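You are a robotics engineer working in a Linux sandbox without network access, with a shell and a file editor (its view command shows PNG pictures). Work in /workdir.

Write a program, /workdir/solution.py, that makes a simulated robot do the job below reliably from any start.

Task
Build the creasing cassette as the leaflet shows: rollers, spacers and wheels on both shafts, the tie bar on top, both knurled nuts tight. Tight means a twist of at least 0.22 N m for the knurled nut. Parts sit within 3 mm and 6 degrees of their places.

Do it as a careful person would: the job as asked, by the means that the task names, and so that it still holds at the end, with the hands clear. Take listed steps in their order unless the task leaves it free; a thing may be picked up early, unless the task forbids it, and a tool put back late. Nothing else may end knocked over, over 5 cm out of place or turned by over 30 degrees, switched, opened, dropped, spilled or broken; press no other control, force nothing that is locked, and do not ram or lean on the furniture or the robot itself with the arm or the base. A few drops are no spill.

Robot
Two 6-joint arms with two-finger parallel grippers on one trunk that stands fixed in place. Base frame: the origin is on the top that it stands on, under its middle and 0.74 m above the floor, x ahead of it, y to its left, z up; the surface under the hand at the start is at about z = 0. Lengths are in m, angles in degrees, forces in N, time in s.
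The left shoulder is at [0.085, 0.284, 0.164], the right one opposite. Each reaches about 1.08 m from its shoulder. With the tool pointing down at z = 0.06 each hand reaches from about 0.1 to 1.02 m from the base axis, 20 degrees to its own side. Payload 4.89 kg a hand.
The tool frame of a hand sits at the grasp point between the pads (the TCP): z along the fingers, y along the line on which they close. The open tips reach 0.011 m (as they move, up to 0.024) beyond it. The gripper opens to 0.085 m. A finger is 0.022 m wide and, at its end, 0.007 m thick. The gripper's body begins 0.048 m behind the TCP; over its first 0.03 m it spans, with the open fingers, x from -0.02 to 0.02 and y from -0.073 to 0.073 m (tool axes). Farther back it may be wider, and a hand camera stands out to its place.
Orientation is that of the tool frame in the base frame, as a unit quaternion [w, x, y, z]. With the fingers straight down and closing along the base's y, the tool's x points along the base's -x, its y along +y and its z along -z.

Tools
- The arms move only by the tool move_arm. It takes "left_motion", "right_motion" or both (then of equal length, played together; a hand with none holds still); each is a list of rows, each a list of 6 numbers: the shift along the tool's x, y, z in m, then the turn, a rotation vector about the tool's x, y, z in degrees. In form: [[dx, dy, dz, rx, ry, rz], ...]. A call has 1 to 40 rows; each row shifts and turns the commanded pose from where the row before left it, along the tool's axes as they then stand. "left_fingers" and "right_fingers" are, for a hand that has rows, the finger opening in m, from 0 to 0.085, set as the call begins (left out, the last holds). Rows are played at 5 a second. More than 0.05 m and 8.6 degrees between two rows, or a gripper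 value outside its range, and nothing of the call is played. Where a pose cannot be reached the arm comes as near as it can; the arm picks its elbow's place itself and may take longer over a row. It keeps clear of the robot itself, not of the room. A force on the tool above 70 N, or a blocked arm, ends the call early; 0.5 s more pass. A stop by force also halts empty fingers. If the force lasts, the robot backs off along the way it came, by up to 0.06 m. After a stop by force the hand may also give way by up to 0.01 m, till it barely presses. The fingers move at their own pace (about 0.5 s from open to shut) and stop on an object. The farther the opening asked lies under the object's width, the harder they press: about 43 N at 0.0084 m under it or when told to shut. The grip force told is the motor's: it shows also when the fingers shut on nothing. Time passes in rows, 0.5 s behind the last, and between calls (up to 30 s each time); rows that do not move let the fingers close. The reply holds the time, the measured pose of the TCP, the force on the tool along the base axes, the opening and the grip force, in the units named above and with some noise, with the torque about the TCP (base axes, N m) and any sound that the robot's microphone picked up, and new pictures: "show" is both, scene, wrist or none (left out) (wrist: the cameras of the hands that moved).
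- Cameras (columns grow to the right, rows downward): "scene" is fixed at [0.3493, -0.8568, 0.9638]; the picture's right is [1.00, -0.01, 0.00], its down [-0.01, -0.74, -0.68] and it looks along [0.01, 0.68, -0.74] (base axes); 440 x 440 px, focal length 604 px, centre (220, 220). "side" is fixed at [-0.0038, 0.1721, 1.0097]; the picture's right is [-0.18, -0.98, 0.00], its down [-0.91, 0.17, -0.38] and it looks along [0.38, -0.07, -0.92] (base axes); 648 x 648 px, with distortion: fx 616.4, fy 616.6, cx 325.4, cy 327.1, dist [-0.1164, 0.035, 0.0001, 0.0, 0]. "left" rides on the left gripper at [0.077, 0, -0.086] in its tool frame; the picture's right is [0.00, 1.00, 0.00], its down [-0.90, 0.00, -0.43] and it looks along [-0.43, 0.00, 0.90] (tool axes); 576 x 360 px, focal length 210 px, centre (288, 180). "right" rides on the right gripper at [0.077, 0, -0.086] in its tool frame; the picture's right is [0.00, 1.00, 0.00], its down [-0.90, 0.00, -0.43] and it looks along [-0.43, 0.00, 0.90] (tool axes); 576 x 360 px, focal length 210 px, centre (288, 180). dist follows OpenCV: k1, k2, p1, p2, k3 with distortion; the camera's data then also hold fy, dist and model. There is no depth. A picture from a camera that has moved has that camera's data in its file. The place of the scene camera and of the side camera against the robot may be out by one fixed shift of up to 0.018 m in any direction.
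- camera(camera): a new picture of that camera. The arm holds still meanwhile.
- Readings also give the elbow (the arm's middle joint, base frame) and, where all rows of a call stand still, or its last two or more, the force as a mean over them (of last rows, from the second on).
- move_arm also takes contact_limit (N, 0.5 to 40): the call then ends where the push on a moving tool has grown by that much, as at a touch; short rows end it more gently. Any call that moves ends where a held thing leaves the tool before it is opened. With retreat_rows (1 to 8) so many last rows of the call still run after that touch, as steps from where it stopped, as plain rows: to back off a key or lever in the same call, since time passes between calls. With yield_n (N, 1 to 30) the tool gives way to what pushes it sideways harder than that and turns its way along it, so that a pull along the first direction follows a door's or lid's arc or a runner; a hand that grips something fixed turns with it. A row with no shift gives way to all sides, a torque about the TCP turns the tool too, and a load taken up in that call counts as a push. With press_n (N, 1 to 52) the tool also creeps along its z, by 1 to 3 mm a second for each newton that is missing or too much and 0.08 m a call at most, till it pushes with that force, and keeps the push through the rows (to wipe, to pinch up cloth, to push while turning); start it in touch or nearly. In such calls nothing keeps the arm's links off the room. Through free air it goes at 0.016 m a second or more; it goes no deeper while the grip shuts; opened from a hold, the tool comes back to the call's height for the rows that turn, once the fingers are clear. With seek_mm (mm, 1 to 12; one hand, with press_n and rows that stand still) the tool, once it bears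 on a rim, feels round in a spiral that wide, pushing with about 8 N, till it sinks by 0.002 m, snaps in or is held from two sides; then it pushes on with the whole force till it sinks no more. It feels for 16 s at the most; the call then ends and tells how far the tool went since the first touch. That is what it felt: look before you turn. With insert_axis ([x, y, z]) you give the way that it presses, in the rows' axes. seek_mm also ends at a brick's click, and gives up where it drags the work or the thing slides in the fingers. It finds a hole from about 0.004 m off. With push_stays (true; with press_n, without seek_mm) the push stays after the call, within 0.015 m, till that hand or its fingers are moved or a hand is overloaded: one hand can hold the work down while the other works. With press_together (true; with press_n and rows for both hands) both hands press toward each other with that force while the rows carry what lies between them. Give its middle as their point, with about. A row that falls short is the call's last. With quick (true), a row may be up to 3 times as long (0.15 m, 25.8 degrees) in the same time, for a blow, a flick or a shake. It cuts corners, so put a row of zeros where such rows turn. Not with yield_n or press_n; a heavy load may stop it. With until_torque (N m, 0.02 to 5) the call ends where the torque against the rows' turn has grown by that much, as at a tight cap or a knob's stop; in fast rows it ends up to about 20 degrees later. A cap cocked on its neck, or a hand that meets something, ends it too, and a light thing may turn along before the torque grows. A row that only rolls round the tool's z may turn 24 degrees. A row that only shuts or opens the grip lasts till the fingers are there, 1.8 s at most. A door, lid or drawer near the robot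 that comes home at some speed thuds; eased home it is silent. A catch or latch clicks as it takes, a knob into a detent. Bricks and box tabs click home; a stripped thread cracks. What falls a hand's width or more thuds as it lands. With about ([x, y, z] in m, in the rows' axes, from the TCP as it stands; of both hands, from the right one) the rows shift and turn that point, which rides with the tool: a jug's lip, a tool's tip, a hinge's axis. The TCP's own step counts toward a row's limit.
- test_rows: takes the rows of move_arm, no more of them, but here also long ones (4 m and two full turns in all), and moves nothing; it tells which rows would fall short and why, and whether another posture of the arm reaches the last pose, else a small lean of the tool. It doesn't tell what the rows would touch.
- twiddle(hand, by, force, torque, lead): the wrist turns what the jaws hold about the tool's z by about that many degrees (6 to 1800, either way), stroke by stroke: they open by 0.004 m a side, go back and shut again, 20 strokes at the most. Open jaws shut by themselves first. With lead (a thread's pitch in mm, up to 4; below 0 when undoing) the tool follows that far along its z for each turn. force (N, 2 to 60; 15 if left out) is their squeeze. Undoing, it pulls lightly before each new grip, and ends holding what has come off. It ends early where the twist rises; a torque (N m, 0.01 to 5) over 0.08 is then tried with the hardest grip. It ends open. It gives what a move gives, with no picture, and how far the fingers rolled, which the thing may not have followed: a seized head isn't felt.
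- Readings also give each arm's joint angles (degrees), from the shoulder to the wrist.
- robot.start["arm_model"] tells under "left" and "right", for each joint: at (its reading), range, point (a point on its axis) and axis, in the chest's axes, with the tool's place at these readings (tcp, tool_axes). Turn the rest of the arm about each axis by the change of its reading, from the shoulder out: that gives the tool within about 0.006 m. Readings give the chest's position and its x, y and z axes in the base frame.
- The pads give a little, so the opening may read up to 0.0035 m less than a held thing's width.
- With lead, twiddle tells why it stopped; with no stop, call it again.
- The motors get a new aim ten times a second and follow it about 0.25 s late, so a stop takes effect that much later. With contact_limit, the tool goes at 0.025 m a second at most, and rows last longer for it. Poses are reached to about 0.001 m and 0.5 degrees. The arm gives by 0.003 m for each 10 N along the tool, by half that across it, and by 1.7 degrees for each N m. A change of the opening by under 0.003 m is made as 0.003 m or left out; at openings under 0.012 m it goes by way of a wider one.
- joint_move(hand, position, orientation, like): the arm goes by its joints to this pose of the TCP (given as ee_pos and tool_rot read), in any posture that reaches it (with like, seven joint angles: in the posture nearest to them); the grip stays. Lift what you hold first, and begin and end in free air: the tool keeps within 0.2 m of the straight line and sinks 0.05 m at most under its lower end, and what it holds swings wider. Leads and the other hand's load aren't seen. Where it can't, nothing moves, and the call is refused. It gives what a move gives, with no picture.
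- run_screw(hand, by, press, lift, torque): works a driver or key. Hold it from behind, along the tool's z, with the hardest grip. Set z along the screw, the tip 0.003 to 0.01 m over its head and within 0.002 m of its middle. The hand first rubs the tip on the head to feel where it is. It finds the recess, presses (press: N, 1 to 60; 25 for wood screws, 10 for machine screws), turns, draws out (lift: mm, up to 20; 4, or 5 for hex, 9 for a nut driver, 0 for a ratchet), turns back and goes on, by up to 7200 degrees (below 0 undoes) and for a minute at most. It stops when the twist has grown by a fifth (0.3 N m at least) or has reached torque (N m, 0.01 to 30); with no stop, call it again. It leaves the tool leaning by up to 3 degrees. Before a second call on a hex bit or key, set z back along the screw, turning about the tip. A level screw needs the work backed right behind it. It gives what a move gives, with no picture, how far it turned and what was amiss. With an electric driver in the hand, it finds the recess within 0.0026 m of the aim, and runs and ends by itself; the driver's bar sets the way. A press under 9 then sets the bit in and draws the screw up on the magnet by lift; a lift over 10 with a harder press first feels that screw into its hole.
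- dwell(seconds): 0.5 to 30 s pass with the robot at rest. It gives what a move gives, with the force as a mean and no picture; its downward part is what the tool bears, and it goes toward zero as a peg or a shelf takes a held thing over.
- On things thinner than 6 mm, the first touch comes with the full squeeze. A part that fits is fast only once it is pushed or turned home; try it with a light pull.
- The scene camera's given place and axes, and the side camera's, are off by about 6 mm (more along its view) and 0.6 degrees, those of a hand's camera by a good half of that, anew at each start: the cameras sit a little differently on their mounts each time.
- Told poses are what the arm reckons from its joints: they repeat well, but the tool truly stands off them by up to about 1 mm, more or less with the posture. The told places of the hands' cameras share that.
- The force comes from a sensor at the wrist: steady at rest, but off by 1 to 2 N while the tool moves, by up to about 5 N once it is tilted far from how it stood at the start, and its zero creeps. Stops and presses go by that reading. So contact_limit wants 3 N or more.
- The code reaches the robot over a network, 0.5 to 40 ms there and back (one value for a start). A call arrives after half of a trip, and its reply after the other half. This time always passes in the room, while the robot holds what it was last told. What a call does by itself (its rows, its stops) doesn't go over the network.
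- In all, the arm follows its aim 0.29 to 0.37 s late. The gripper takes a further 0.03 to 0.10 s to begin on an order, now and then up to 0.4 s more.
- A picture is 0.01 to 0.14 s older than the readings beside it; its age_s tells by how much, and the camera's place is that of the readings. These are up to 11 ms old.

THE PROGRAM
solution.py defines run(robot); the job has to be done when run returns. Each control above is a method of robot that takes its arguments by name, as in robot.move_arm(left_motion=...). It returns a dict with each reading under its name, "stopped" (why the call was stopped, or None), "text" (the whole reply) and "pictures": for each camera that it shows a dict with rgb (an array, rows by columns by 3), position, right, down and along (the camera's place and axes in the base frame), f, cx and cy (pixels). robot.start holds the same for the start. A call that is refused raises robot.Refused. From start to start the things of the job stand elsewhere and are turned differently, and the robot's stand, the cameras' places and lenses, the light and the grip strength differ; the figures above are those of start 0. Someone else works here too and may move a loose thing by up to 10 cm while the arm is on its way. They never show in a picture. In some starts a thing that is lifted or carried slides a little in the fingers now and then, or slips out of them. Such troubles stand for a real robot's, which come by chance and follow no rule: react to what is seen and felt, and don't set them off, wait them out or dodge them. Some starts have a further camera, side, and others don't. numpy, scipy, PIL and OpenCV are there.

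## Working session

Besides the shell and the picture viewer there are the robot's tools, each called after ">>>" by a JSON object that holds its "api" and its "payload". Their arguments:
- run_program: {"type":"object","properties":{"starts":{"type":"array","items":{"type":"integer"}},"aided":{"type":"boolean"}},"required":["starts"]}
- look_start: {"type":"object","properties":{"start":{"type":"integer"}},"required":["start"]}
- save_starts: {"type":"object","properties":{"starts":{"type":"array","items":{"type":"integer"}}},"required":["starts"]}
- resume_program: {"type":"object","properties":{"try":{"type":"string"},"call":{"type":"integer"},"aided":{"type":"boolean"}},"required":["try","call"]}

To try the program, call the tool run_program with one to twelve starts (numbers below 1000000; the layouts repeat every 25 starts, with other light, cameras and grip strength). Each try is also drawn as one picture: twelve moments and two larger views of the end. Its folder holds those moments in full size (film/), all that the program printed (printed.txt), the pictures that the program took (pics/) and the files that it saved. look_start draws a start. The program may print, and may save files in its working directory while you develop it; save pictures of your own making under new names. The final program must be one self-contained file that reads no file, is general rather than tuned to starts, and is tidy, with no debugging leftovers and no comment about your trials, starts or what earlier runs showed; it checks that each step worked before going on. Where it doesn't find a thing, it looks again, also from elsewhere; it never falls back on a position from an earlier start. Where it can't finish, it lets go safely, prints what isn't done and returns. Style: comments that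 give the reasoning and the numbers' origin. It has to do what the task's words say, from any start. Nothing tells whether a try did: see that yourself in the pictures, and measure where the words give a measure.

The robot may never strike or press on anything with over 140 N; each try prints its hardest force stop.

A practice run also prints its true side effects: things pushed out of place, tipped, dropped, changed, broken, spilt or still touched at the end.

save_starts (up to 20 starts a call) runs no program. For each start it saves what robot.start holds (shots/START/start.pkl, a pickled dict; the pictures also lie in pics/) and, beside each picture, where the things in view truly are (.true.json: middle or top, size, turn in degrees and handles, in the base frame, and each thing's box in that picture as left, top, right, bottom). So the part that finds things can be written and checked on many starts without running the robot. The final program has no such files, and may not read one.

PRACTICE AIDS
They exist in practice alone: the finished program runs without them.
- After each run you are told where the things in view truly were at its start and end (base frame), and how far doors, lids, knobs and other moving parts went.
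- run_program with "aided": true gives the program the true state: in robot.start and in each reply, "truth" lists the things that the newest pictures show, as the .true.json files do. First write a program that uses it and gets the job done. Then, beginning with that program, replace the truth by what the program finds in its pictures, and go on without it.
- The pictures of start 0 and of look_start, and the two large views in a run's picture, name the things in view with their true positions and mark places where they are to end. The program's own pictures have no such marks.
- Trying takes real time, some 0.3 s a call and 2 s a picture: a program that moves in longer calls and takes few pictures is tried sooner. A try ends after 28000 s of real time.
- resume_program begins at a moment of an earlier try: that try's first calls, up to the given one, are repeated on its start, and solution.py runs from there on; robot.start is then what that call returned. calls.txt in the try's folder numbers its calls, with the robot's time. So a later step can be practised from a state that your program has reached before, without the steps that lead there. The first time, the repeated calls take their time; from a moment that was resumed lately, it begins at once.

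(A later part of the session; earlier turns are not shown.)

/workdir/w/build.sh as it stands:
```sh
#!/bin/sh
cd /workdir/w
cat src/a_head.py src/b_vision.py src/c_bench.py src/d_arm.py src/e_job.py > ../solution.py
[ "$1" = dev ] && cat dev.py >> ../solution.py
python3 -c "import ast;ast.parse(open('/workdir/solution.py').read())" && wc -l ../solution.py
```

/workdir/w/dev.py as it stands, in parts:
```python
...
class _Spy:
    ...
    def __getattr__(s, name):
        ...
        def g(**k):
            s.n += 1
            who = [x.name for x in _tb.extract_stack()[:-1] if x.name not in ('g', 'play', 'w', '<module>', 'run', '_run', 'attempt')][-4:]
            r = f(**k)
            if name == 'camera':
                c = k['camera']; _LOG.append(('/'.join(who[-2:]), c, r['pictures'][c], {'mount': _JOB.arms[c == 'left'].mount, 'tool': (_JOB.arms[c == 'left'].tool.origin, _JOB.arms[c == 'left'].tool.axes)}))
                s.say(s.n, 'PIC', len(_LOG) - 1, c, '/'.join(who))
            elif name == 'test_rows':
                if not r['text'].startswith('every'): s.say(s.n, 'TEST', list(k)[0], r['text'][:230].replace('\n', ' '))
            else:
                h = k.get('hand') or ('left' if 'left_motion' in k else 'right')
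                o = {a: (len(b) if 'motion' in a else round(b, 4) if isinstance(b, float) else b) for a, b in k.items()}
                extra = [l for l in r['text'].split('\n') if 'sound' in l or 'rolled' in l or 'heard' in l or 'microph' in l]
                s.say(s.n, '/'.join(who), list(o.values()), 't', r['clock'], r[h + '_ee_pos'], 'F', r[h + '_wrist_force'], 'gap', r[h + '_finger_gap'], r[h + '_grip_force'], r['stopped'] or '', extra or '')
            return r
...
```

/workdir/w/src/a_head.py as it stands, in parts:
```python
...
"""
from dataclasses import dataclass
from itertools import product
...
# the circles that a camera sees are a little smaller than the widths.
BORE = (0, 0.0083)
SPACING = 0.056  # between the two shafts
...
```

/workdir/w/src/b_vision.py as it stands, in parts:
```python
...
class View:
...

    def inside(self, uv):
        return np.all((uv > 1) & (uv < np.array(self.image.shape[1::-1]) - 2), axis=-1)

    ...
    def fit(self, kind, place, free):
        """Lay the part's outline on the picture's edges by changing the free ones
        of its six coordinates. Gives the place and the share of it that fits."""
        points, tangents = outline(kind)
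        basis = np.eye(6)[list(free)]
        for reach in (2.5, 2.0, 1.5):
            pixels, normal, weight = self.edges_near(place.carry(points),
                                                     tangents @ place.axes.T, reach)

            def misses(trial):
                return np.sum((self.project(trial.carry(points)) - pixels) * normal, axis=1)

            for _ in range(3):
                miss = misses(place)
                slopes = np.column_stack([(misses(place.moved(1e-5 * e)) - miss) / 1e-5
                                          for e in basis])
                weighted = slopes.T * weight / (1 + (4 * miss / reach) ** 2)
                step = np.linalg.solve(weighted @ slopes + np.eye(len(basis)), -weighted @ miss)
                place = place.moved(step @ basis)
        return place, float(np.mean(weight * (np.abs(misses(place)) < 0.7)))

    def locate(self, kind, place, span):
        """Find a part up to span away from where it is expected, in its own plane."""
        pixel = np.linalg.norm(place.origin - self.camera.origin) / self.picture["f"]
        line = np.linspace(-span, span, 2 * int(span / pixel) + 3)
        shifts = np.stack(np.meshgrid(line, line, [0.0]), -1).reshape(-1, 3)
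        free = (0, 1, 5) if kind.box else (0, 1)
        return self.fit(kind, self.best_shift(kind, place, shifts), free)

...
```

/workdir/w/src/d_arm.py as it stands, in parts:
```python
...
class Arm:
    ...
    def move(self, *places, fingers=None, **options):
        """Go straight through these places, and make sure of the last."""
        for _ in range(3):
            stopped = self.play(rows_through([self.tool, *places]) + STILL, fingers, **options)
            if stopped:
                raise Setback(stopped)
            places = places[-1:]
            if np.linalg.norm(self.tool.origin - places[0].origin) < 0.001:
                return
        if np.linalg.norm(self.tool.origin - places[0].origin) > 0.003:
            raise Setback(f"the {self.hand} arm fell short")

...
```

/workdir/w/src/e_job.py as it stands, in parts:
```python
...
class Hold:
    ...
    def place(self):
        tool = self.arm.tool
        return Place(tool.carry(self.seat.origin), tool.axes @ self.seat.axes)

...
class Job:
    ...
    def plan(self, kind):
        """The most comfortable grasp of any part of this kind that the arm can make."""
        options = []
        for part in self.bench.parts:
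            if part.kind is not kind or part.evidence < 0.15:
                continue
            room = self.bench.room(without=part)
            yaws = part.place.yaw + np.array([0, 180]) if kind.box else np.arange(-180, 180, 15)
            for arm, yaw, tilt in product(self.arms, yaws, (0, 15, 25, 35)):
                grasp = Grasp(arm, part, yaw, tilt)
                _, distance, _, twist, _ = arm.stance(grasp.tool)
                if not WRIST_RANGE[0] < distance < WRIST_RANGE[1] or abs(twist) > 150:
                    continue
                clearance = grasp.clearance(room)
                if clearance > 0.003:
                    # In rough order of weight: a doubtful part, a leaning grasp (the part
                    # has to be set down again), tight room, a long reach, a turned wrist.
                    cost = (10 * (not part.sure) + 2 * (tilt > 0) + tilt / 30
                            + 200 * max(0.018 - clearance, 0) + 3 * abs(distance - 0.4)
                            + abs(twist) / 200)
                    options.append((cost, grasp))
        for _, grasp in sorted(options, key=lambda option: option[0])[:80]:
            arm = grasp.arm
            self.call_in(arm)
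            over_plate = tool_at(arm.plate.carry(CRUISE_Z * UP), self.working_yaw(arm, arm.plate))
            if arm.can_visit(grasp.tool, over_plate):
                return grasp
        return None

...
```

View /workdir/w/v.png

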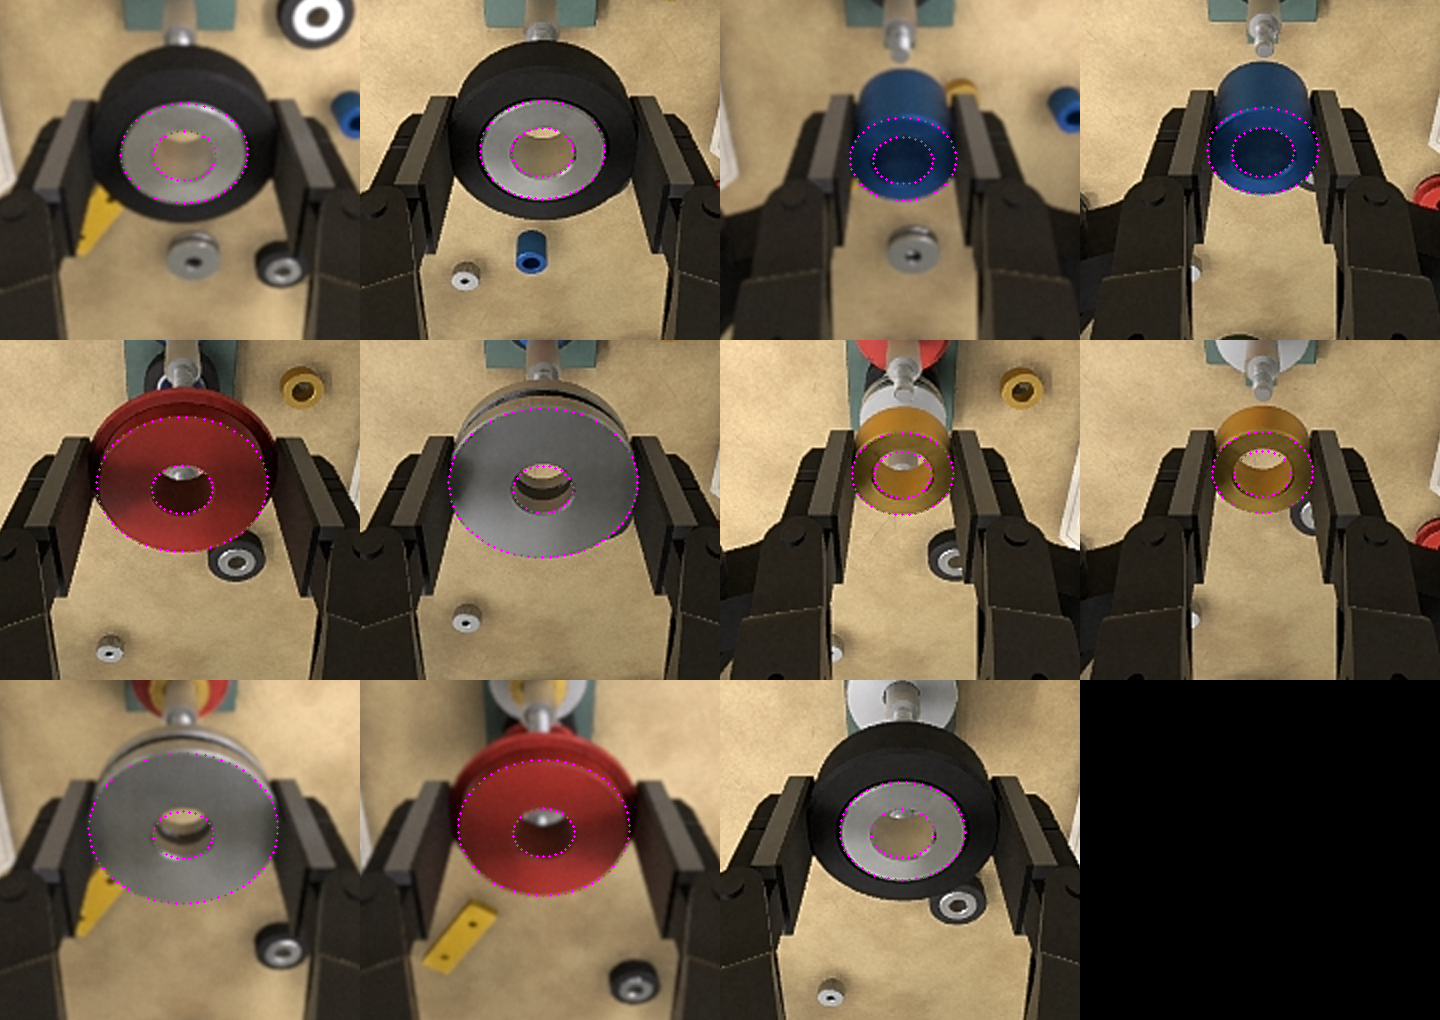

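```bash
cd /workdir/w; python3 - <<'E'
def sub(f,*pairs):
    s=open('src/'+f).read()
    for a,b in zip(pairs[::2],pairs[1::2]):
        assert s.count(a)>=1,a
        s=s.replace(a,b)
    open('src/'+f,'w').write(s)
sub('a_head.py','(0, 0.0083)','(0, 0.0084)','0.0167','0.0169','0.0232','0.0233','0.0262','0.0263','0.0147','0.0148','from dataclasses','from collections import Counter\nfrom dataclasses')
sub('b_vision.py','''        return place, float(np.mean(weight * (np.abs(misses(place)) < 0.7)))
''','''        # From near by, rounded edges and blur count for more than the pixels do.
        slack = max(0.7, 0.0008 / self.pixel_size(place))
        return place, float(np.mean(weight * (np.abs(misses(place)) < slack)))
''','''        pixel = np.linalg.norm(place.origin - self.camera.origin) / self.picture["f"]
        line = np.linspace(-span, span, 2 * int(span / pixel) + 3)''','''        line = np.linspace(-span, span, 2 * int(span / self.pixel_size(place)) + 3)''',
'''    def inside(self, uv):''','''    def pixel_size(self, place):
        return np.linalg.norm(place.origin - self.camera.origin) / self.picture["f"]

    def inside(self, uv):''')
sub('d_arm.py','places[0].origin) < 0.001:','places[0].origin) < 0.0015:')
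sub('e_job.py','''        for _, grasp in sorted(options, key=lambda option: option[0])[:80]:
            arm = grasp.arm
''','''        tried = Counter()
        for _, grasp in sorted(options, key=lambda option: option[0]):
            arm = grasp.arm
            tried[arm, grasp.part, grasp.tilt] += 1
            if tried[arm, grasp.part, grasp.tilt] > 10:
                continue
''')
E
cat > ed.py <<'E'
def sub(f,*pairs):
    s=open('/workdir/w/src/'+f).read()
    for a,b in zip(pairs[::2],pairs[1::2]):
        assert s.count(a)==1,(s.count(a),a)
        s=s.replace(a,b)
    open('/workdir/w/src/'+f,'w').write(s)
E
sed -i "s/'_run', 'attempt'/'_run', 'attempt', '_run_code', '_run_module_as_main'/" dev.py
./build.sh dev
```

```text
1007 ../solution.py
```

>>> {"api": "run_program", "payload": {"starts": [1,8,17,10]}}

```text
start 1: the program ran to its end; ended at 988 s after 379 calls; force stops 0; side effects: none; picture: runs/015_start1/film.png
truly, at the start (base frame, m): rubber pull roller middle [0.28, -0.145, 0.009], turned 100.0 degrees; long spacer middle [0.328, 0.437, 0.013], turned 91.0 degrees; ribbed creasing wheel middle [0.446, -0.065, 0.008], turned -104.0 degrees; short spacer middle [0.124, -0.232, 0.007], turned -140.0 degrees; grooved creasing wheel middle [0.248, 0.201, 0.008], turned -30.0 degrees; rubber pull roller middle [0.201, 0.083, 0.009], turned 88.0 degrees; rubber pull roller middle [0.192, -0.1, 0.009], turned 58.0 degrees; long spacer middle [0.139, 0.216, 0.013], turned 107.0 degrees; grooved creasing wheel middle [0.228, -0.239, 0.008], turned 25.0 degrees; short spacer middle [0.455, 0.141, 0.007], turned 115.0 degrees; ribbed creasing wheel middle [0.364, 0.271, 0.008], turned 106.0 degrees; rubber pull roller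 middle [0.416, 0.485, 0.009], turned 1.0 degrees; tie bar middle [0.214, 0.32, 0.005], turned -179.0 degrees; knurled nut middle [0.509, -0.264, 0.008], turned -81.0 degrees; knurled nut middle [0.337, -0.062, 0.008], turned 19.0 degrees; leaflet middle [0.621, 0.095, 0.133], turned -91.0 degrees
truly, at the end (base frame, m): rubber pull roller middle [0.375, 0.119, 0.115], turned 145.0 degrees; long spacer middle [0.375, 0.061, 0.047], turned 7.0 degrees; ribbed creasing wheel middle [0.375, 0.062, 0.098], turned -44.0 degrees; short spacer middle [0.375, 0.062, 0.083], turned -134.0 degrees; grooved creasing wheel middle [0.375, 0.061, 0.068], turned -75.0 degrees; rubber pull roller middle [0.375, 0.062, 0.025], turned 58.0 degrees; rubber pull roller middle [0.375, 0.062, 0.115], turned 44.0 degrees; long spacer middle [0.375, 0.118, 0.047], turned 107.0 degrees; grooved creasing wheel middle [0.375, 0.119, 0.098], turned 75.0 degrees; short spacer middle [0.375, 0.119, 0.083], turned 173.0 degrees; ribbed creasing wheel middle [0.375, 0.118, 0.068], turned 48.0 degrees; rubber pull roller middle [0.375, 0.118, 0.025], turned -108.0 degrees; tie bar middle [0.376, 0.089, 0.13], turned 90.0 degrees; knurled nut middle [0.375, 0.061, 0.143], turned -18.0 degrees; knurled nut middle [0.375, 0.118, 0.143], turned 65.0 degrees; grease tin middle [0.35, -0.43, 0.028], turned -100.0 degrees
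Trying again: the jaws missed the long spacer
Trying again: the long spacer isn't where it was
calls 379 pics 70 real 932

start 8: the program ran to its end; ended at 488 s after 463 calls; force stops 0; side effects: none; picture: runs/015_start8/film.png
truly, at the start (base frame, m): rubber pull roller middle [0.189, -0.294, 0.009], turned -136.0 degrees; long spacer middle [0.186, 0.308, 0.013], turned -26.0 degrees; ribbed creasing wheel middle [0.328, -0.18, 0.008], turned -45.0 degrees; short spacer middle [0.611, -0.149, 0.007], turned 180.0 degrees; grooved creasing wheel middle [0.077, 0.299, 0.008], turned -131.0 degrees; rubber pull roller middle [0.241, -0.002, 0.009], turned -5.0 degrees; rubber pull roller middle [0.281, 0.166, 0.009], turned -92.0 degrees; long spacer middle [0.242, -0.203, 0.013], turned 0.0 degrees; grooved creasing wheel middle [0.429, -0.067, 0.008], turned -127.0 degrees; short spacer middle [0.267, 0.296, 0.007], turned 35.0 degrees; ribbed creasing wheel middle [0.174, 0.169, 0.008], turned -87.0 degrees; rubber pull roller middle [0.413, 0.249, 0.009], turned -76.0 degrees; tie bar middle [0.573, 0.406, 0.005], turned -142.0 degrees; knurled nut middle [0.364, -0.341, 0.008], turned 88.0 degrees; knurled nut middle [0.338, -0.102, 0.008], turned -33.0 degrees; leaflet middle [0.608, 0.119, 0.133], turned -86.0 degrees
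truly, at the end (base frame, m): rubber pull roller middle [0.189, -0.294, 0.009], turned -136.0 degrees; long spacer middle [0.375, 0.061, 0.047], turned -76.0 degrees; ribbed creasing wheel middle [0.375, 0.119, 0.068], turned 0.0 degrees; short spacer middle [0.375, 0.118, 0.083], turned -166.0 degrees; grooved creasing wheel middle [0.077, 0.299, 0.008], turned -131.0 degrees; rubber pull roller middle [0.375, 0.061, 0.025], turned 17.0 degrees; rubber pull roller middle [0.281, 0.166, 0.009], turned -92.0 degrees; long spacer middle [0.375, 0.118, 0.047], turned 45.0 degrees; grooved creasing wheel middle [0.375, 0.061, 0.068], turned -79.0 degrees; short spacer middle [0.375, 0.061, 0.083], turned -14.0 degrees; ribbed creasing wheel middle [0.174, 0.169, 0.008], turned -87.0 degrees; rubber pull roller middle [0.375, 0.118, 0.025], turned -134.0 degrees; tie bar middle [0.573, 0.406, 0.005], turned -142.0 degrees; knurled nut middle [0.364, -0.341, 0.008], turned 88.0 degrees; knurled nut middle [0.338, -0.102, 0.008], turned -33.0 degrees; grease tin middle [0.35, -0.43, 0.028], turned -100.0 degrees
Stopped, as no grooved creasing wheel can be found within reach. Not done: grooved creasing wheel on the left shaft, ribbed creasing wheel on the right shaft, rubber pull roller on the left shaft, rubber pull roller on the right shaft, tie bar, left nut, right nut
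calls 463 pics 59 real 539

start 17: the program ran to its end; ended at 996 s after 322 calls; force stops 0; side effects: none; picture: runs/015_start17/film.png
truly, at the start (base frame, m): rubber pull roller middle [0.23, 0.052, 0.009], turned 34.0 degrees; long spacer middle [0.546, 0.351, 0.013], turned 130.0 degrees; ribbed creasing wheel middle [0.457, -0.194, 0.008], turned -29.0 degrees; short spacer middle [0.427, -0.087, 0.007], turned -178.0 degrees; grooved creasing wheel middle [0.332, 0.401, 0.008], turned -114.0 degrees; rubber pull roller middle [0.351, -0.076, 0.009], turned 169.0 degrees; rubber pull roller middle [0.319, -0.165, 0.009], turned 112.0 degrees; long spacer middle [0.087, -0.015, 0.013], turned 116.0 degrees; grooved creasing wheel middle [0.229, -0.269, 0.008], turned 19.0 degrees; short spacer middle [0.266, 0.232, 0.007], turned 138.0 degrees; ribbed creasing wheel middle [0.274, 0.15, 0.008], turned 117.0 degrees; rubber pull roller middle [0.374, 0.269, 0.009], turned 8.0 degrees; tie bar middle [0.414, 0.396, 0.005], turned 79.0 degrees; knurled nut middle [0.28, -0.073, 0.008], turned 83.0 degrees; knurled nut middle [0.461, 0.047, 0.008], turned -132.0 degrees; chalk tub middle [0.63, 0.57, 0.038], turned -79.0 degrees
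truly, at the end (base frame, m): rubber pull roller middle [0.375, 0.119, 0.025], turned 8.0 degrees; long spacer middle [0.375, 0.061, 0.047], turned 109.0 degrees; ribbed creasing wheel middle [0.375, 0.119, 0.068], turned 31.0 degrees; short spacer middle [0.375, 0.119, 0.083], turned -146.0 degrees; grooved creasing wheel middle [0.375, 0.061, 0.068], turned 158.0 degrees; rubber pull roller middle [0.375, 0.061, 0.025], turned -147.0 degrees; rubber pull roller middle [0.375, 0.119, 0.115], turned 164.0 degrees; long spacer middle [0.375, 0.119, 0.047], turned 78.0 degrees; grooved creasing wheel middle [0.375, 0.119, 0.098], turned 44.0 degrees; short spacer middle [0.375, 0.061, 0.083], turned 96.0 degrees; ribbed creasing wheel middle [0.375, 0.061, 0.098], turned 73.0 degrees; rubber pull roller middle [0.375, 0.062, 0.115], turned -51.0 degrees; tie bar middle [0.375, 0.091, 0.13], turned -90.0 degrees; knurled nut middle [0.375, 0.118, 0.143], turned 109.0 degrees; knurled nut middle [0.375, 0.061, 0.143], turned 142.0 degrees; wax tin middle [0.49, -0.43, 0.028], turned -88.0 degrees
Trying again: the rubber pull roller isn't where it was
calls 322 pics 60 real 930

start 10: the program ran to its end; ended at 1045 s after 345 calls; force stops 0; side effects: none; picture: runs/015_start10/film.png
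truly, at the start (base frame, m): rubber pull roller middle [0.494, -0.136, 0.009], turned -127.0 degrees; long spacer middle [0.174, 0.227, 0.013], turned -95.0 degrees; ribbed creasing wheel middle [0.168, -0.244, 0.008], turned -33.0 degrees; short spacer middle [0.42, -0.221, 0.007], turned -131.0 degrees; grooved creasing wheel middle [0.31, 0.244, 0.008], turned -46.0 degrees; rubber pull roller middle [0.416, 0.483, 0.009], turned -161.0 degrees; rubber pull roller middle [0.145, 0.1, 0.009], turned -12.0 degrees; long spacer middle [0.267, 0.077, 0.013], turned -47.0 degrees; grooved creasing wheel middle [0.31, -0.11, 0.008], turned 90.0 degrees; short spacer middle [0.198, 0.383, 0.007], turned -76.0 degrees; ribbed creasing wheel middle [0.463, 0.156, 0.008], turned 117.0 degrees; tie bar middle [0.414, 0.308, 0.005], turned 83.0 degrees; knurled nut middle [0.455, 0.023, 0.008], turned 7.0 degrees; knurled nut middle [0.279, -0.03, 0.008], turned -13.0 degrees; chalk tub middle [0.63, 0.57, 0.038], turned -79.0 degrees; leaflet middle [0.628, 0.139, 0.133], turned -90.0 degrees
truly, at the end (base frame, m): rubber pull roller middle [0.375, 0.118, 0.115], turned -68.0 degrees; long spacer middle [0.375, 0.062, 0.047], turned -145.0 degrees; ribbed creasing wheel middle [0.375, 0.061, 0.098], turned -6.0 degrees; short spacer middle [0.375, 0.119, 0.083], turned -75.0 degrees; grooved creasing wheel middle [0.375, 0.119, 0.098], turned -105.0 degrees; rubber pull roller middle [0.375, 0.118, 0.025], turned 93.0 degrees; rubber pull roller middle [0.375, 0.062, 0.025], turned -26.0 degrees; long spacer middle [0.375, 0.118, 0.047], turned -125.0 degrees; grooved creasing wheel middle [0.375, 0.061, 0.068], turned 135.0 degrees; short spacer middle [0.375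, 0.062, 0.083], turned -148.0 degrees; ribbed creasing wheel middle [0.375, 0.118, 0.068], turned 172.0 degrees; rubber pull roller middle [0.375, 0.061, 0.115], turned -16.0 degrees; tie bar middle [0.376, 0.091, 0.13], turned 90.0 degrees; knurled nut middle [0.375, 0.061, 0.143], turned -65.0 degrees; knurled nut middle [0.375, 0.118, 0.143], turned 15.0 degrees; wax tin middle [0.49, -0.43, 0.028], turned -89.0 degrees
calls 345 pics 62 real 1027
```

```bash
cd /workdir/runs; grep -v TEST 015_start17/trace.txt | sed -n '/plan tie bar/,$p' | cut -c1-420; grep -v TEST 015_start1/trace.txt | grep -B12 -A22 'jaws missed' | cut -c1-250
```

```text
   >> plan tie bar left [0.4151 0.3959 0.    ] yaw 79 tilt 0 clear 0.0804
280 fetch/take/travel/move [29, 0.046] t 545.4 [0.4153, 0.3956, 0.0847] F [-0.9, -1.0, 0.3] gap 0.0464 0.0  
281 PIC 54 left tie/fetch/take/view
282 tie/fetch/take/move [2] t 547.0 [0.4145, 0.3961, 0.0611] F [-0.8, -0.4, 0.3] gap 0.0464 0.1  
283 tie/fetch/take/move [2, 8.0] t 549.3 [0.4155, 0.3955, 0.0253] F [-1.0, -0.4, 0.4] gap 0.0464 0.1  
284 tie/fetch/take/set_fingers [3, 0.02] t 550.8 [0.4154, 0.3954, 0.0253] F [-1.3, 0.2, -0.2] gap 0.0301 26.5  
   >> take seat [0.     0.     0.0253]
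285 tie/fetch/travel/move [31] t 557.6 [0.3734, 0.0892, 0.2101] F [-0.9, -0.6, -1.7] gap 0.0301 26.5  
286 PIC 55 left tie/fetch/inspect/view
   >> inspect seat [ 0.0006 -0.      0.0242] lean 0.3542766534931193
287 tie/fetch/move [2] t 558.8 [0.3741, 0.0889, 0.179] F [-1.1, -0.8, -1.3] gap 0.0301 26.1  
288 tie/feel_on [3, 8.0, 4] t 565.9 [0.375, 0.0904, 0.1501] F [-1.0, -1.1, -2.5] gap 0.0301 26.5 stopped in row 3 (left hand): it sank and bears again, or is held from two sides; the commanded pose is now the measured one 
   >> feel_on left tie bar on plate [ 0.0015 -0.0009  0.1259]
289 tie/let_go/set_fingers [3, 0.046] t 567.4 [0.375, 0.0904, 0.1501] F [-1.2, -0.1, 0.0] gap 0.0464 0.1  
290 tie/move [3] t 568.6 [0.3747, 0.0905, 0.2002] F [-0.7, -1.0, -1.1] gap 0.0464 0.1  
## Done: tie bar
291 call_in/park/travel/move [15] t 572.5 [0.4199, 0.4793, 0.42] F [-0.7, -0.3, 0.5] gap 0.0464 0.1  
   >> plan knurled nut right [ 0.2797 -0.0732  0.    ] yaw 60 tilt 0 clear 0.0952
293 fetch/take/travel/move [17, 0.0445] t 576.7 [0.2795, -0.0739, 0.0866] F [0.8, -0.3, -0.1] gap 0.0451 0.0  
294 PIC 56 right screw/fetch/take/view
295 screw/fetch/take/move [2] t 578.3 [0.2798, -0.073, 0.0616] F [0.4, -0.3, -0.2] gap 0.0451 0.0  
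296 screw/fetch/take/move [2, 8.0] t 580.6 [0.2802, -0.0727, 0.0274] F [0.8, -0.3, -0.2] gap 0.0451 0.0  
297 screw/fetch/take/set_fingers [3, 0.0185] t 582.1 [0.2802, -0.0727, 0.0274] F [0.6, -0.5, 0.3] gap 0.0288 27.4  
   >> take seat [0.0005 0.     0.0274]
298 screw/fetch/travel/move [13] t 585.3 [0.3725, 0.1182, 0.2128] F [0.6, 0.1, -0.7] gap 0.0288 27.2  
299 screw/fetch/travel/move [2] t 586.4 [0.3747, 0.1182, 0.2114] F [0.4, -0.1, -1.1] gap 0.0288 27.3  
300 PIC 57 right screw/fetch/inspect/view
   >> inspect seat [-0.0013 -0.      0.0292] lean 0.17411198678747472
301 screw/fetch/move [2] t 587.6 [0.3737, 0.1165, 0.1838] F [0.6, -0.3, -0.5] gap 0.0288 27.5  
302 screw/feel_on [3, 8.0, 3] t 592.3 [0.3748, 0.1178, 0.1696] F [1.3, -0.3, 0.9] gap 0.028 25.8 stopped in row 3 (right hand): it sank and bears again, or is held from two sides; the commanded pose is now the measured one 
   >> feel_on right knurled nut on plate [ 0.0293 -0.0005  0.1404]
303 screw ['right', 1800, 1.5, 0.35] t 657.7 [0.3747, 0.1189, 0.1661] F [0.7, -0.5, 0.1] gap 0.0424 0.1  ['fingers rolled: 1090.0']
304 screw ['right', 1800, 1.5, 0.35] t 718.2 [0.3749, 0.1184, 0.1623] F [0.7, -0.6, -0.6] gap 0.0424 0.0  ['fingers rolled: 900.0']
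305 screw ['right', 1800, 1.5, 0.35] t 769.4 [0.3749, 0.1188, 0.161] F [0.9, -0.3, -0.2] gap 0.0424 0.1 the twist at the wrist rose to the torque asked for ['fingers rolled: 345.0']
306 screw/move [3] t 770.7 [0.3749, 0.1188, 0.2114] F [1.0, -0.3, -0.4] gap 0.0424 0.1  
## Done: left nut
   >> plan knurled nut right [0.4608 0.0458 0.    ] yaw 165 tilt 0 clear 0.0244
308 fetch/take/travel/move [23, 0.0445] t 776.2 [0.461, 0.0454, 0.0865] F [0.6, -0.2, 0.1] gap 0.0456 0.1  
309 PIC 58 right screw/fetch/take/view
310 screw/fetch/take/move [2] t 777.9 [0.4613, 0.0471, 0.0625] F [0.9, -0.6, 0.0] gap 0.0456 0.1  
311 screw/fetch/take/move [2, 8.0] t 780.2 [0.4612, 0.0466, 0.0272] F [1.0, -0.1, 0.1] gap 0.0456 0.1  
312 screw/fetch/take/set_fingers [3, 0.0185] t 781.7 [0.4612, 0.0466, 0.0272] F [0.8, 0.0, 0.3] gap 0.0288 27.5  
   >> take seat [0.0001 0.     0.0272]
313 screw/fetch/travel/move [19] t 786.1 [0.3736, 0.0618, 0.2117] F [0.6, -0.7, -0.6] gap 0.0288 27.9  
314 PIC 59 right screw/fetch/inspect/view
   >> inspect seat [-0.0024  0.      0.0295] lean 0.35438871539401634
315 screw/fetch/move [2] t 787.3 [0.3749, 0.0591, 0.1837] F [0.6, -0.4, -0.4] gap 0.0288 27.9  
316 screw/feel_on [3, 8.0, 3] t 791.0 [0.3748, 0.0603, 0.1701] F [1.1, 0.1, 1.0] gap 0.0288 27.2 stopped in row 3 (right hand): it sank and bears again, or is held from two sides; the commanded pose is now the measured one 
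   >> feel_on right knurled nut on plate [-0.0272 -0.0005  0.1406]
317 screw ['right', 1800, 1.5, 0.35] t 856.2 [0.3749, 0.0613, 0.1658] F [0.8, -0.5, -0.8] gap 0.044 0.0  ['fingers rolled: 1100.0']
318 screw ['right', 1800, 1.5, 0.35] t 918.9 [0.3747, 0.061, 0.1622] F [0.6, -0.6, -0.5] gap 0.044 0.1  ['fingers rolled: 900.0']
319 screw ['right', 1800, 1.5, 0.35] t 988.8 [0.3747, 0.0611, 0.16] F [1.1, -0.4, -0.5] gap 0.0435 0.1 the twist at the wrist rose to the torque asked for ['fingers rolled: 542.0']
320 screw/move [3] t 990.1 [0.3748, 0.0609, 0.2104] F [1.3, -0.2, -0.5] gap 0.0435 0.2  
## Done: right nut
321 park/travel/move [19] t 994.5 [0.422, -0.4795, 0.4196] F [1.5, -0.2, -0.4] gap 0.0435 0.0  
322 park/travel/move [2] t 995.6 [0.4202, -0.481, 0.4196] F [1.2, -0.6, -0.4] gap 0.0435 0.0  
   >> feel_on left rubber pull roller on plate [-0.0292 -0.0004  0.0773]
80 stack/let_go/set_fingers [3, 0.069] t 150.6 [0.3756, 0.0625, 0.1009] F [0.2, -0.1, 0.6] gap 0.069 0.0  
81 stack/move [3, 0.085] t 151.9 [0.3755, 0.0618, 0.19] F [0.6, -0.3, 0.1] gap 0.085 0.0  
82 PIC 21 left stack/view
## Done: rubber pull roller on the right shaft
   >> plan long spacer left [0.3273 0.4374 0.    ] yaw 0 tilt 0 clear 0.0499
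84 fetch/take/travel/move [17, 0.046] t 157.0 [0.327, 0.4378, 0.0914] F [-0.2, 0.2, 0.4] gap 0.046 0.2  
85 PIC 22 left stack/fetch/take/view
86 stack/fetch/take/move [2] t 158.7 [0.3278, 0.4378, 0.0661] F [0.6, 0.0, 0.5] gap 0.046 0.2  
87 stack/fetch/take/move [2, 8.0] t 160.9 [0.3281, 0.437, 0.0319] F [0.9, -0.3, 0.7] gap 0.046 0.1  
88 stack/fetch/take/set_fingers [3, 0.02] t 162.3 [0.3281, 0.437, 0.0319] F [0.9, -0.2, 1.0] gap 0.0199 0.0  
89 stack/fetch/take/set_fingers [3, 0.046] t 163.8 [0.3281, 0.437, 0.0319] F [0.8, -0.2, 0.9] gap 0.046 0.1  
## Trying again: the jaws missed the long spacer
   >> plan long spacer left [0.3278 0.4372 0.    ] yaw 0 tilt 0 clear 0.0499
91 fetch/take/travel/move [14, 0.046] t 167.7 [0.3267, 0.437, 0.0916] F [0.1, -0.2, 0.2] gap 0.046 0.1  
92 PIC 23 left stack/fetch/take/view
## Trying again: the long spacer isn't where it was
93 call_in/park/travel/move [11] t 171.2 [0.4195, 0.4798, 0.42] F [0.2, -0.1, 0.3] gap 0.046 0.1  
   >> plan long spacer left [0.1389 0.2161 0.    ] yaw -75 tilt 15 clear 0.0540
105 fetch/take/travel/move [17, 0.046] t 175.7 [0.1393, 0.2127, 0.0942] F [0.9, 1.2, 0.3] gap 0.046 0.1  
106 PIC 24 left stack/fetch/take/view
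107 stack/fetch/take/move [2] t 177.4 [0.1399, 0.2127, 0.0687] F [0.1, 0.9, 0.3] gap 0.046 0.1  
108 stack/fetch/take/move [2, 8.0] t 179.7 [0.1397, 0.2133, 0.0338] F [0.5, 1.1, 0.5] gap 0.046 0.1  
109 stack/fetch/take/set_fingers [3, 0.02] t 181.1 [0.1397, 0.2133, 0.0338] F [0.6, 1.3, 0.8] gap 0.03 24.3  
   >> take seat [-0.0062  0.      0.0333]
111 fetch/set_down/travel/move [15] t 185.0 [0.1701, 0.148, 0.0683] F [0.8, 0.6, 0.3] gap 0.03 23.9  
112 stack/fetch/set_down [2, 8.0] t 187.3 [0.1696, 0.1488, 0.0338] F [1.3, 1.3, 0.5] gap 0.03 24.3 stopped in row 2 (left hand): the force on the tool changed by as much as was asked; the commanded pose now lies on the row's line, as far along as the
113 fetch/set_down/let_go/set_fingers [3, 0.046] t 188.8 [0.1696, 0.1488, 0.0338] F [1.1, 1.7, 0.1] gap 0.046 0.1  
   >> plan long spacer left [0.1685 0.1511 0.    ] yaw -75 tilt 0 clear 0.0352
115 fetch/take/travel/move [14, 0.046] t 192.5 [0.1681, 0.1513, 0.0918] F [0.4, -0.3, 0.4] gap 0.046 0.1  
116 PIC 25 left stack/fetch/take/view
117 stack/fetch/take/move [2] t 194.2 [0.1689, 0.1518, 0.0662] F [-0.1, -0.2, 0.3] gap 0.046 0.1  
118 stack/fetch/take/move [2, 8.0] t 196.4 [0.1691, 0.1518, 0.032] F [0.2, 0.0, 0.1] gap 0.046 0.0  
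119 stack/fetch/take/set_fingers [3, 0.02] t 197.9 [0.1691, 0.1518, 0.032] F [0.1, 0.1, 0.3] gap 0.0293 23.9  
   >> take seat [ 0.    -0.     0.032]
```

```bash
cd /workdir/runs; sed -n '/Done: short spacer on the right/,$p' 015_start8/trace.txt | grep -v 'travel/move' | cut -c1-230 | awk 'NR<45'; sed -n '/>> survey/,/Done: survey/p' 015_start8/trace.txt; grep -h -E '>> (inspect|feel_on)' 015_start1/trace.txt
```

```text
## Done: short spacer on the right shaft
198 TEST right_motion right hand would fall short: row 5, 6, 7, 8, 9, 10, 11, 12 (row 5: the arm would meet the other arm; short by 0.034 m and 0.0 degrees; another posture of the arm reaches the last pose)
199 TEST right_motion right hand would fall short: row 5, 6, 7, 8, 9, 10, 11, 12 (row 5: the arm would meet the other arm; short by 0.04 m and 1.0 degrees; another posture of the arm reaches the last pose)
200 TEST right_motion right hand would fall short: row 5, 6, 7, 8, 9, 10, 11, 12 (row 5: the arm would meet the other arm; short by 0.026 m and 1.0 degrees; another posture of the arm reaches the last pose)
201 TEST right_motion right hand would fall short: row 5, 6, 7, 8, 9, 10, 11, 12 (row 5: the arm would meet the other arm; short by 0.044 m and 4.0 degrees; another posture of the arm reaches the last pose)
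202 TEST right_motion right hand would fall short: row 5, 6, 7, 8, 9, 10, 11 (row 5: the arm would meet the other arm; short by 0.019 m and 1.0 degrees; another posture of the arm reaches the last pose)
203 TEST right_motion right hand would fall short: row 5, 6, 7, 8, 9, 10, 11 (row 5: the arm would meet the other arm; short by 0.011 m and 1.0 degrees; another posture of the arm reaches the last pose)
204 TEST right_motion right hand would fall short: row 5, 6, 7, 8, 9, 10, 11, 12 (row 5: the arm would meet the other arm; short by 0.019 m and 7.0 degrees; another posture of the arm reaches the last pose)
205 TEST right_motion right hand would fall short: row 5, 6, 7, 8, 9, 10, 11, 12 (row 5: the arm would meet the other arm; short by 0.02 m and 8.0 degrees; another posture of the arm reaches the last pose)
206 TEST right_motion right hand would fall short: row 5, 6, 7, 8, 9, 10, 11, 12 (row 5: the arm would meet the other arm; short by 0.045 m and 5.0 degrees; another posture of the arm reaches the last pose)
208 TEST left_motion left hand would fall short: row 8, 9 (row 8: the arm would meet the robot's body; short by 0.179 m and 0.0 degrees; another posture of the arm reaches the last pose)
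209 TEST left_motion left hand would fall short: row 8, 9 (row 8: the arm would meet the robot's body; short by 0.144 m and 0.0 degrees; another posture of the arm reaches the last pose)
210 TEST left_motion left hand would fall short: row 8, 9 (row 8: the arm would meet the robot's body; short by 0.112 m and 0.0 degrees; another posture of the arm reaches the last pose)
211 TEST right_motion right hand would fall short: row 7, 8, 9, 10, 11, 12 (row 7: the arm would meet the other arm; short by 0.172 m and 12.0 degrees; another posture of the arm reaches the last pose)
212 TEST right_motion right hand would fall short: row 7, 8, 9, 10, 11, 12 (row 7: the arm would meet the other arm; short by 0.172 m and 10.0 degrees; another posture of the arm reaches the last pose)
213 TEST right_motion right hand would fall short: row 7, 8, 9, 10, 11, 12 (row 7: the arm would meet the other arm; short by 0.167 m and 15.0 degrees; another posture of the arm reaches the last pose)
214 TEST right_motion right hand would fall short: row 7, 8, 9, 10, 11, 12 (row 7: the arm would meet the other arm; short by 0.159 m and 15.0 degrees; another posture of the arm reaches the last pose)
215 TEST right_motion right hand would fall short: row 7, 8, 9, 10, 11 (row 7: the arm would meet the other arm; short by 0.156 m and 28.0 degrees; another posture of the arm reaches the last pose)
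216 TEST right_motion right hand would fall short: row 7, 8, 9, 10, 11, 12 (row 7: the arm would meet the other arm; short by 0.124 m and 5.0 degrees; another posture of the arm reaches the last pose)
217 TEST right_motion right hand would fall short: row 7, 8, 9, 10, 11 (row 7: the arm would meet the other arm; short by 0.159 m and 27.0 degrees; another posture of the arm reaches the last pose)
218 TEST right_motion right hand would fall short: row 7, 8, 9, 10, 11 (row 7: the arm would meet the other arm; short by 0.166 m and 29.0 degrees; another posture of the arm reaches the last pose)
219 TEST right_motion right hand would fall short: row 7, 8, 9, 10, 11 (row 7: the arm would meet the other arm; short by 0.171 m and 29.0 degrees; another posture of the arm reaches the last pose)
220 TEST right_motion right hand would fall short: row 7, 8, 9, 10, 11, 12 (row 7: the arm would meet the other arm; short by 0.195 m and 31.0 degrees; another posture of the arm reaches the last pose)
221 TEST right_motion right hand would fall short: row 7, 8, 9, 10, 11, 12 (row 7: the arm would meet the other arm; short by 0.127 m and 3.0 degrees; another posture of the arm reaches the last pose)
222 TEST right_motion right hand would fall short: row 7, 8, 9, 10, 11, 12 (row 7: the arm would meet the other arm; short by 0.132 m and 7.0 degrees; another posture of the arm reaches the last pose)
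223 TEST right_motion right hand would fall short: row 7, 8, 9, 10, 11, 12 (row 7: the arm would meet the other arm; short by 0.177 m and 28.0 degrees; another posture of the arm reaches the last pose)
224 TEST right_motion right hand would fall short: row 7, 8, 9, 10, 11, 12 (row 7: the arm would meet the other arm; short by 0.217 m and 33.0 degrees; another posture of the arm reaches the last pose)
225 TEST left_motion left hand would fall short: row 8, 9 (row 8: the arm would meet the robot's body; short by 0.194 m and 0.0 degrees; another posture of the arm reaches the last pose)
226 TEST right_motion right hand would fall short: row 7, 8, 9, 10, 11, 12 (row 7: the arm would meet the other arm; short by 0.128 m and 4.0 degrees; another posture of the arm reaches the last pose)
227 TEST right_motion right hand would fall short: row 7, 8, 9, 10, 11, 12 (row 7: the arm would meet the other arm; short by 0.13 m and 5.0 degrees; another posture of the arm reaches the last pose)
228 TEST right_motion right hand would fall short: row 7, 8, 9, 10, 11, 12 (row 7: the arm would meet the other arm; short by 0.17 m and 8.0 degrees; another posture of the arm reaches the last pose)
229 TEST right_motion right hand would fall short: row 7, 8, 9, 10, 11, 12 (row 7: the arm would meet the other arm; short by 0.161 m and 15.0 degrees; another posture of the arm reaches the last pose)
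230 TEST right_motion right hand would fall short: row 7, 8, 9, 10, 11, 12 (row 7: the arm would meet the other arm; short by 0.124 m and 7.0 degrees; another posture of the arm reaches the last pose)
231 TEST right_motion right hand would fall short: row 7, 8, 9, 10, 11, 12 (row 7: the arm would meet the other arm; short by 0.115 m and 8.0 degrees; another posture of the arm reaches the last pose)
232 TEST right_motion right hand would fall short: row 7, 8, 9, 10, 11, 12 (row 7: the arm would meet the other arm; short by 0.207 m and 32.0 degrees; another posture of the arm reaches the last pose)
233 TEST right_motion right hand would fall short: row 7, 8, 9, 10, 11, 12 (row 7: the arm would meet the other arm; short by 0.139 m and 5.0 degrees; another posture of the arm reaches the last pose)
234 TEST right_motion right hand would fall short: row 6, 7, 8, 9, 10, 11, 12 (row 6: the arm would meet the other arm; short by 0.004 m and 1.0 degrees; another posture of the arm reaches the last pose)
235 TEST right_motion right hand would fall short: row 7, 8, 9, 10, 11, 12 (row 7: the arm would meet the other arm; short by 0.12 m and 6.0 degrees; another posture of the arm reaches the last pose)
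236 TEST right_motion right hand would fall short: row 7, 8, 9, 10, 11, 12 (row 7: the arm would meet the other arm; short by 0.137 m and 3.0 degrees; another posture of the arm reaches the last pose)
237 TEST right_motion right hand would fall short: row 6, 7, 8, 9, 10, 11, 12 (row 6: the arm would meet the other arm; short by 0.009 m and 2.0 degrees; another posture of the arm reaches the last pose)
   >> plan None
241 PIC 41 right take/search/views_from/view
244 PIC 42 right take/search/views_from/view
247 PIC 43 right take/search/views_from/view
   >> survey right mount [-0.0033  0.004  -0.0003  0.0056  0.0063 -0.    ] plate [0.375  0.0903 0.    ] 89.85
left mount [-0.0016 -0.0028 -0.0021 -0.0012  0.0024  0.0076] plate [0.3738 0.091  0.    ] 90.03
      knurled nut [ 0.3373 -0.1002  0.    ] 3.44
      grooved creasing wheel [ 0.4278 -0.0655  0.    ] 3.68
      short spacer [ 0.6109 -0.1487  0.    ] 0.55
      rubber pull roller [ 0.1896 -0.2934  0.    ] 1.35
      knurled nut [ 0.3643 -0.34    0.    ] 1.26
      rubber pull roller [ 0.2406 -0.0012  0.    ] 4.71
      long spacer [ 0.2416 -0.2005  0.    ] 1.90
      ribbed creasing wheel [ 0.3277 -0.1782  0.    ] 2.56
      knurled nut [ 0.4665 -0.4335  0.    ] 0.32
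      rubber pull roller [0.2803 0.1658 0.    ] 4.50
      ribbed creasing wheel [0.1733 0.1687 0.    ] 3.23
      knurled nut [ 0.523  -0.0596  0.    ] 0.01
      rubber pull roller [0.4121 0.2496 0.    ] 4.44
      tie bar [0.5717 0.4066 0.    ] 1.48
      short spacer [0.2664 0.2961 0.    ] 3.14
      long spacer [0.1857 0.3082 0.    ] 1.68
      grooved creasing wheel [0.0769 0.2996 0.    ] 1.27
      rubber pull roller [ 0.629  -0.3401  0.    ] 0.00
## Done: survey of the bench
   >> inspect seat [-0.0009 -0.      0.0243] lean 1.6189768135980034
   >> feel_on left rubber pull roller on plate [0.0278 0.0002 0.0767]
   >> inspect seat [-0.0012 -0.      0.0236] lean 1.506333293923679
   >> feel_on left rubber pull roller on plate [-0.0292 -0.0004  0.0773]
   >> inspect seat [-0.0021 -0.      0.0342] lean 0.6952116776280102
   >> feel_on left long spacer on plate [ 0.0266 -0.0003  0.0667]
   >> inspect seat [-0.002   0.      0.0328] lean 1.2909117607971272
   >> feel_on left long spacer on plate [-0.0303 -0.0004  0.0682]
   >> inspect seat [0.0006 0.     0.0225] lean 0.8759055992821244
   >> feel_on left ribbed creasing wheel on plate [0.0287 0.0002 0.0782]
   >> inspect seat [-0.0008  0.      0.024 ] lean 1.022251269146408
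   >> feel_on left grooved creasing wheel on plate [-0.0298  0.0004  0.0769]
   >> inspect seat [-0.0016  0.      0.0281] lean 0.8704526059425067
   >> feel_on left short spacer on plate [ 0.0279 -0.0006  0.0737]
   >> inspect seat [ 0.0002 -0.      0.0262] lean 0.6839891850124189
   >> feel_on right short spacer on plate [-0.0274 -0.0005  0.0752]
   >> inspect seat [-0.0013 -0.      0.0242] lean 0.08384019365708509
   >> feel_on right grooved creasing wheel on plate [0.0307 0.0001 0.0888]
   >> inspect seat [ 0.0003 -0.      0.0229] lean 0.5872039166382105
   >> feel_on right ribbed creasing wheel on plate [-0.0288 -0.0002  0.0899]
   >> inspect seat [-0.0005 -0.      0.0237] lean 1.520193875216568
   >> feel_on right rubber pull roller on plate [0.0293 0.0004 0.1052]
   >> inspect seat [-0.0009 -0.      0.024 ] lean 1.5435315567455328
   >> feel_on right rubber pull roller on plate [-0.0276  0.      0.1056]
   >> inspect seat [0.0004 0.     0.0246] lean 0.39576022201468464
   >> feel_on right tie bar on plate [-0.0016 -0.0008  0.1257]
   >> inspect seat [-0.0023 -0.      0.0287] lean 0.28976901046542863
   >> feel_on right knurled nut on plate [ 0.0297 -0.0001  0.1409]
   >> inspect seat [-0.0019 -0.      0.0285] lean 0.483267616664268
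   >> feel_on right knurled nut on plate [-0.0284 -0.0004  0.1414]
```

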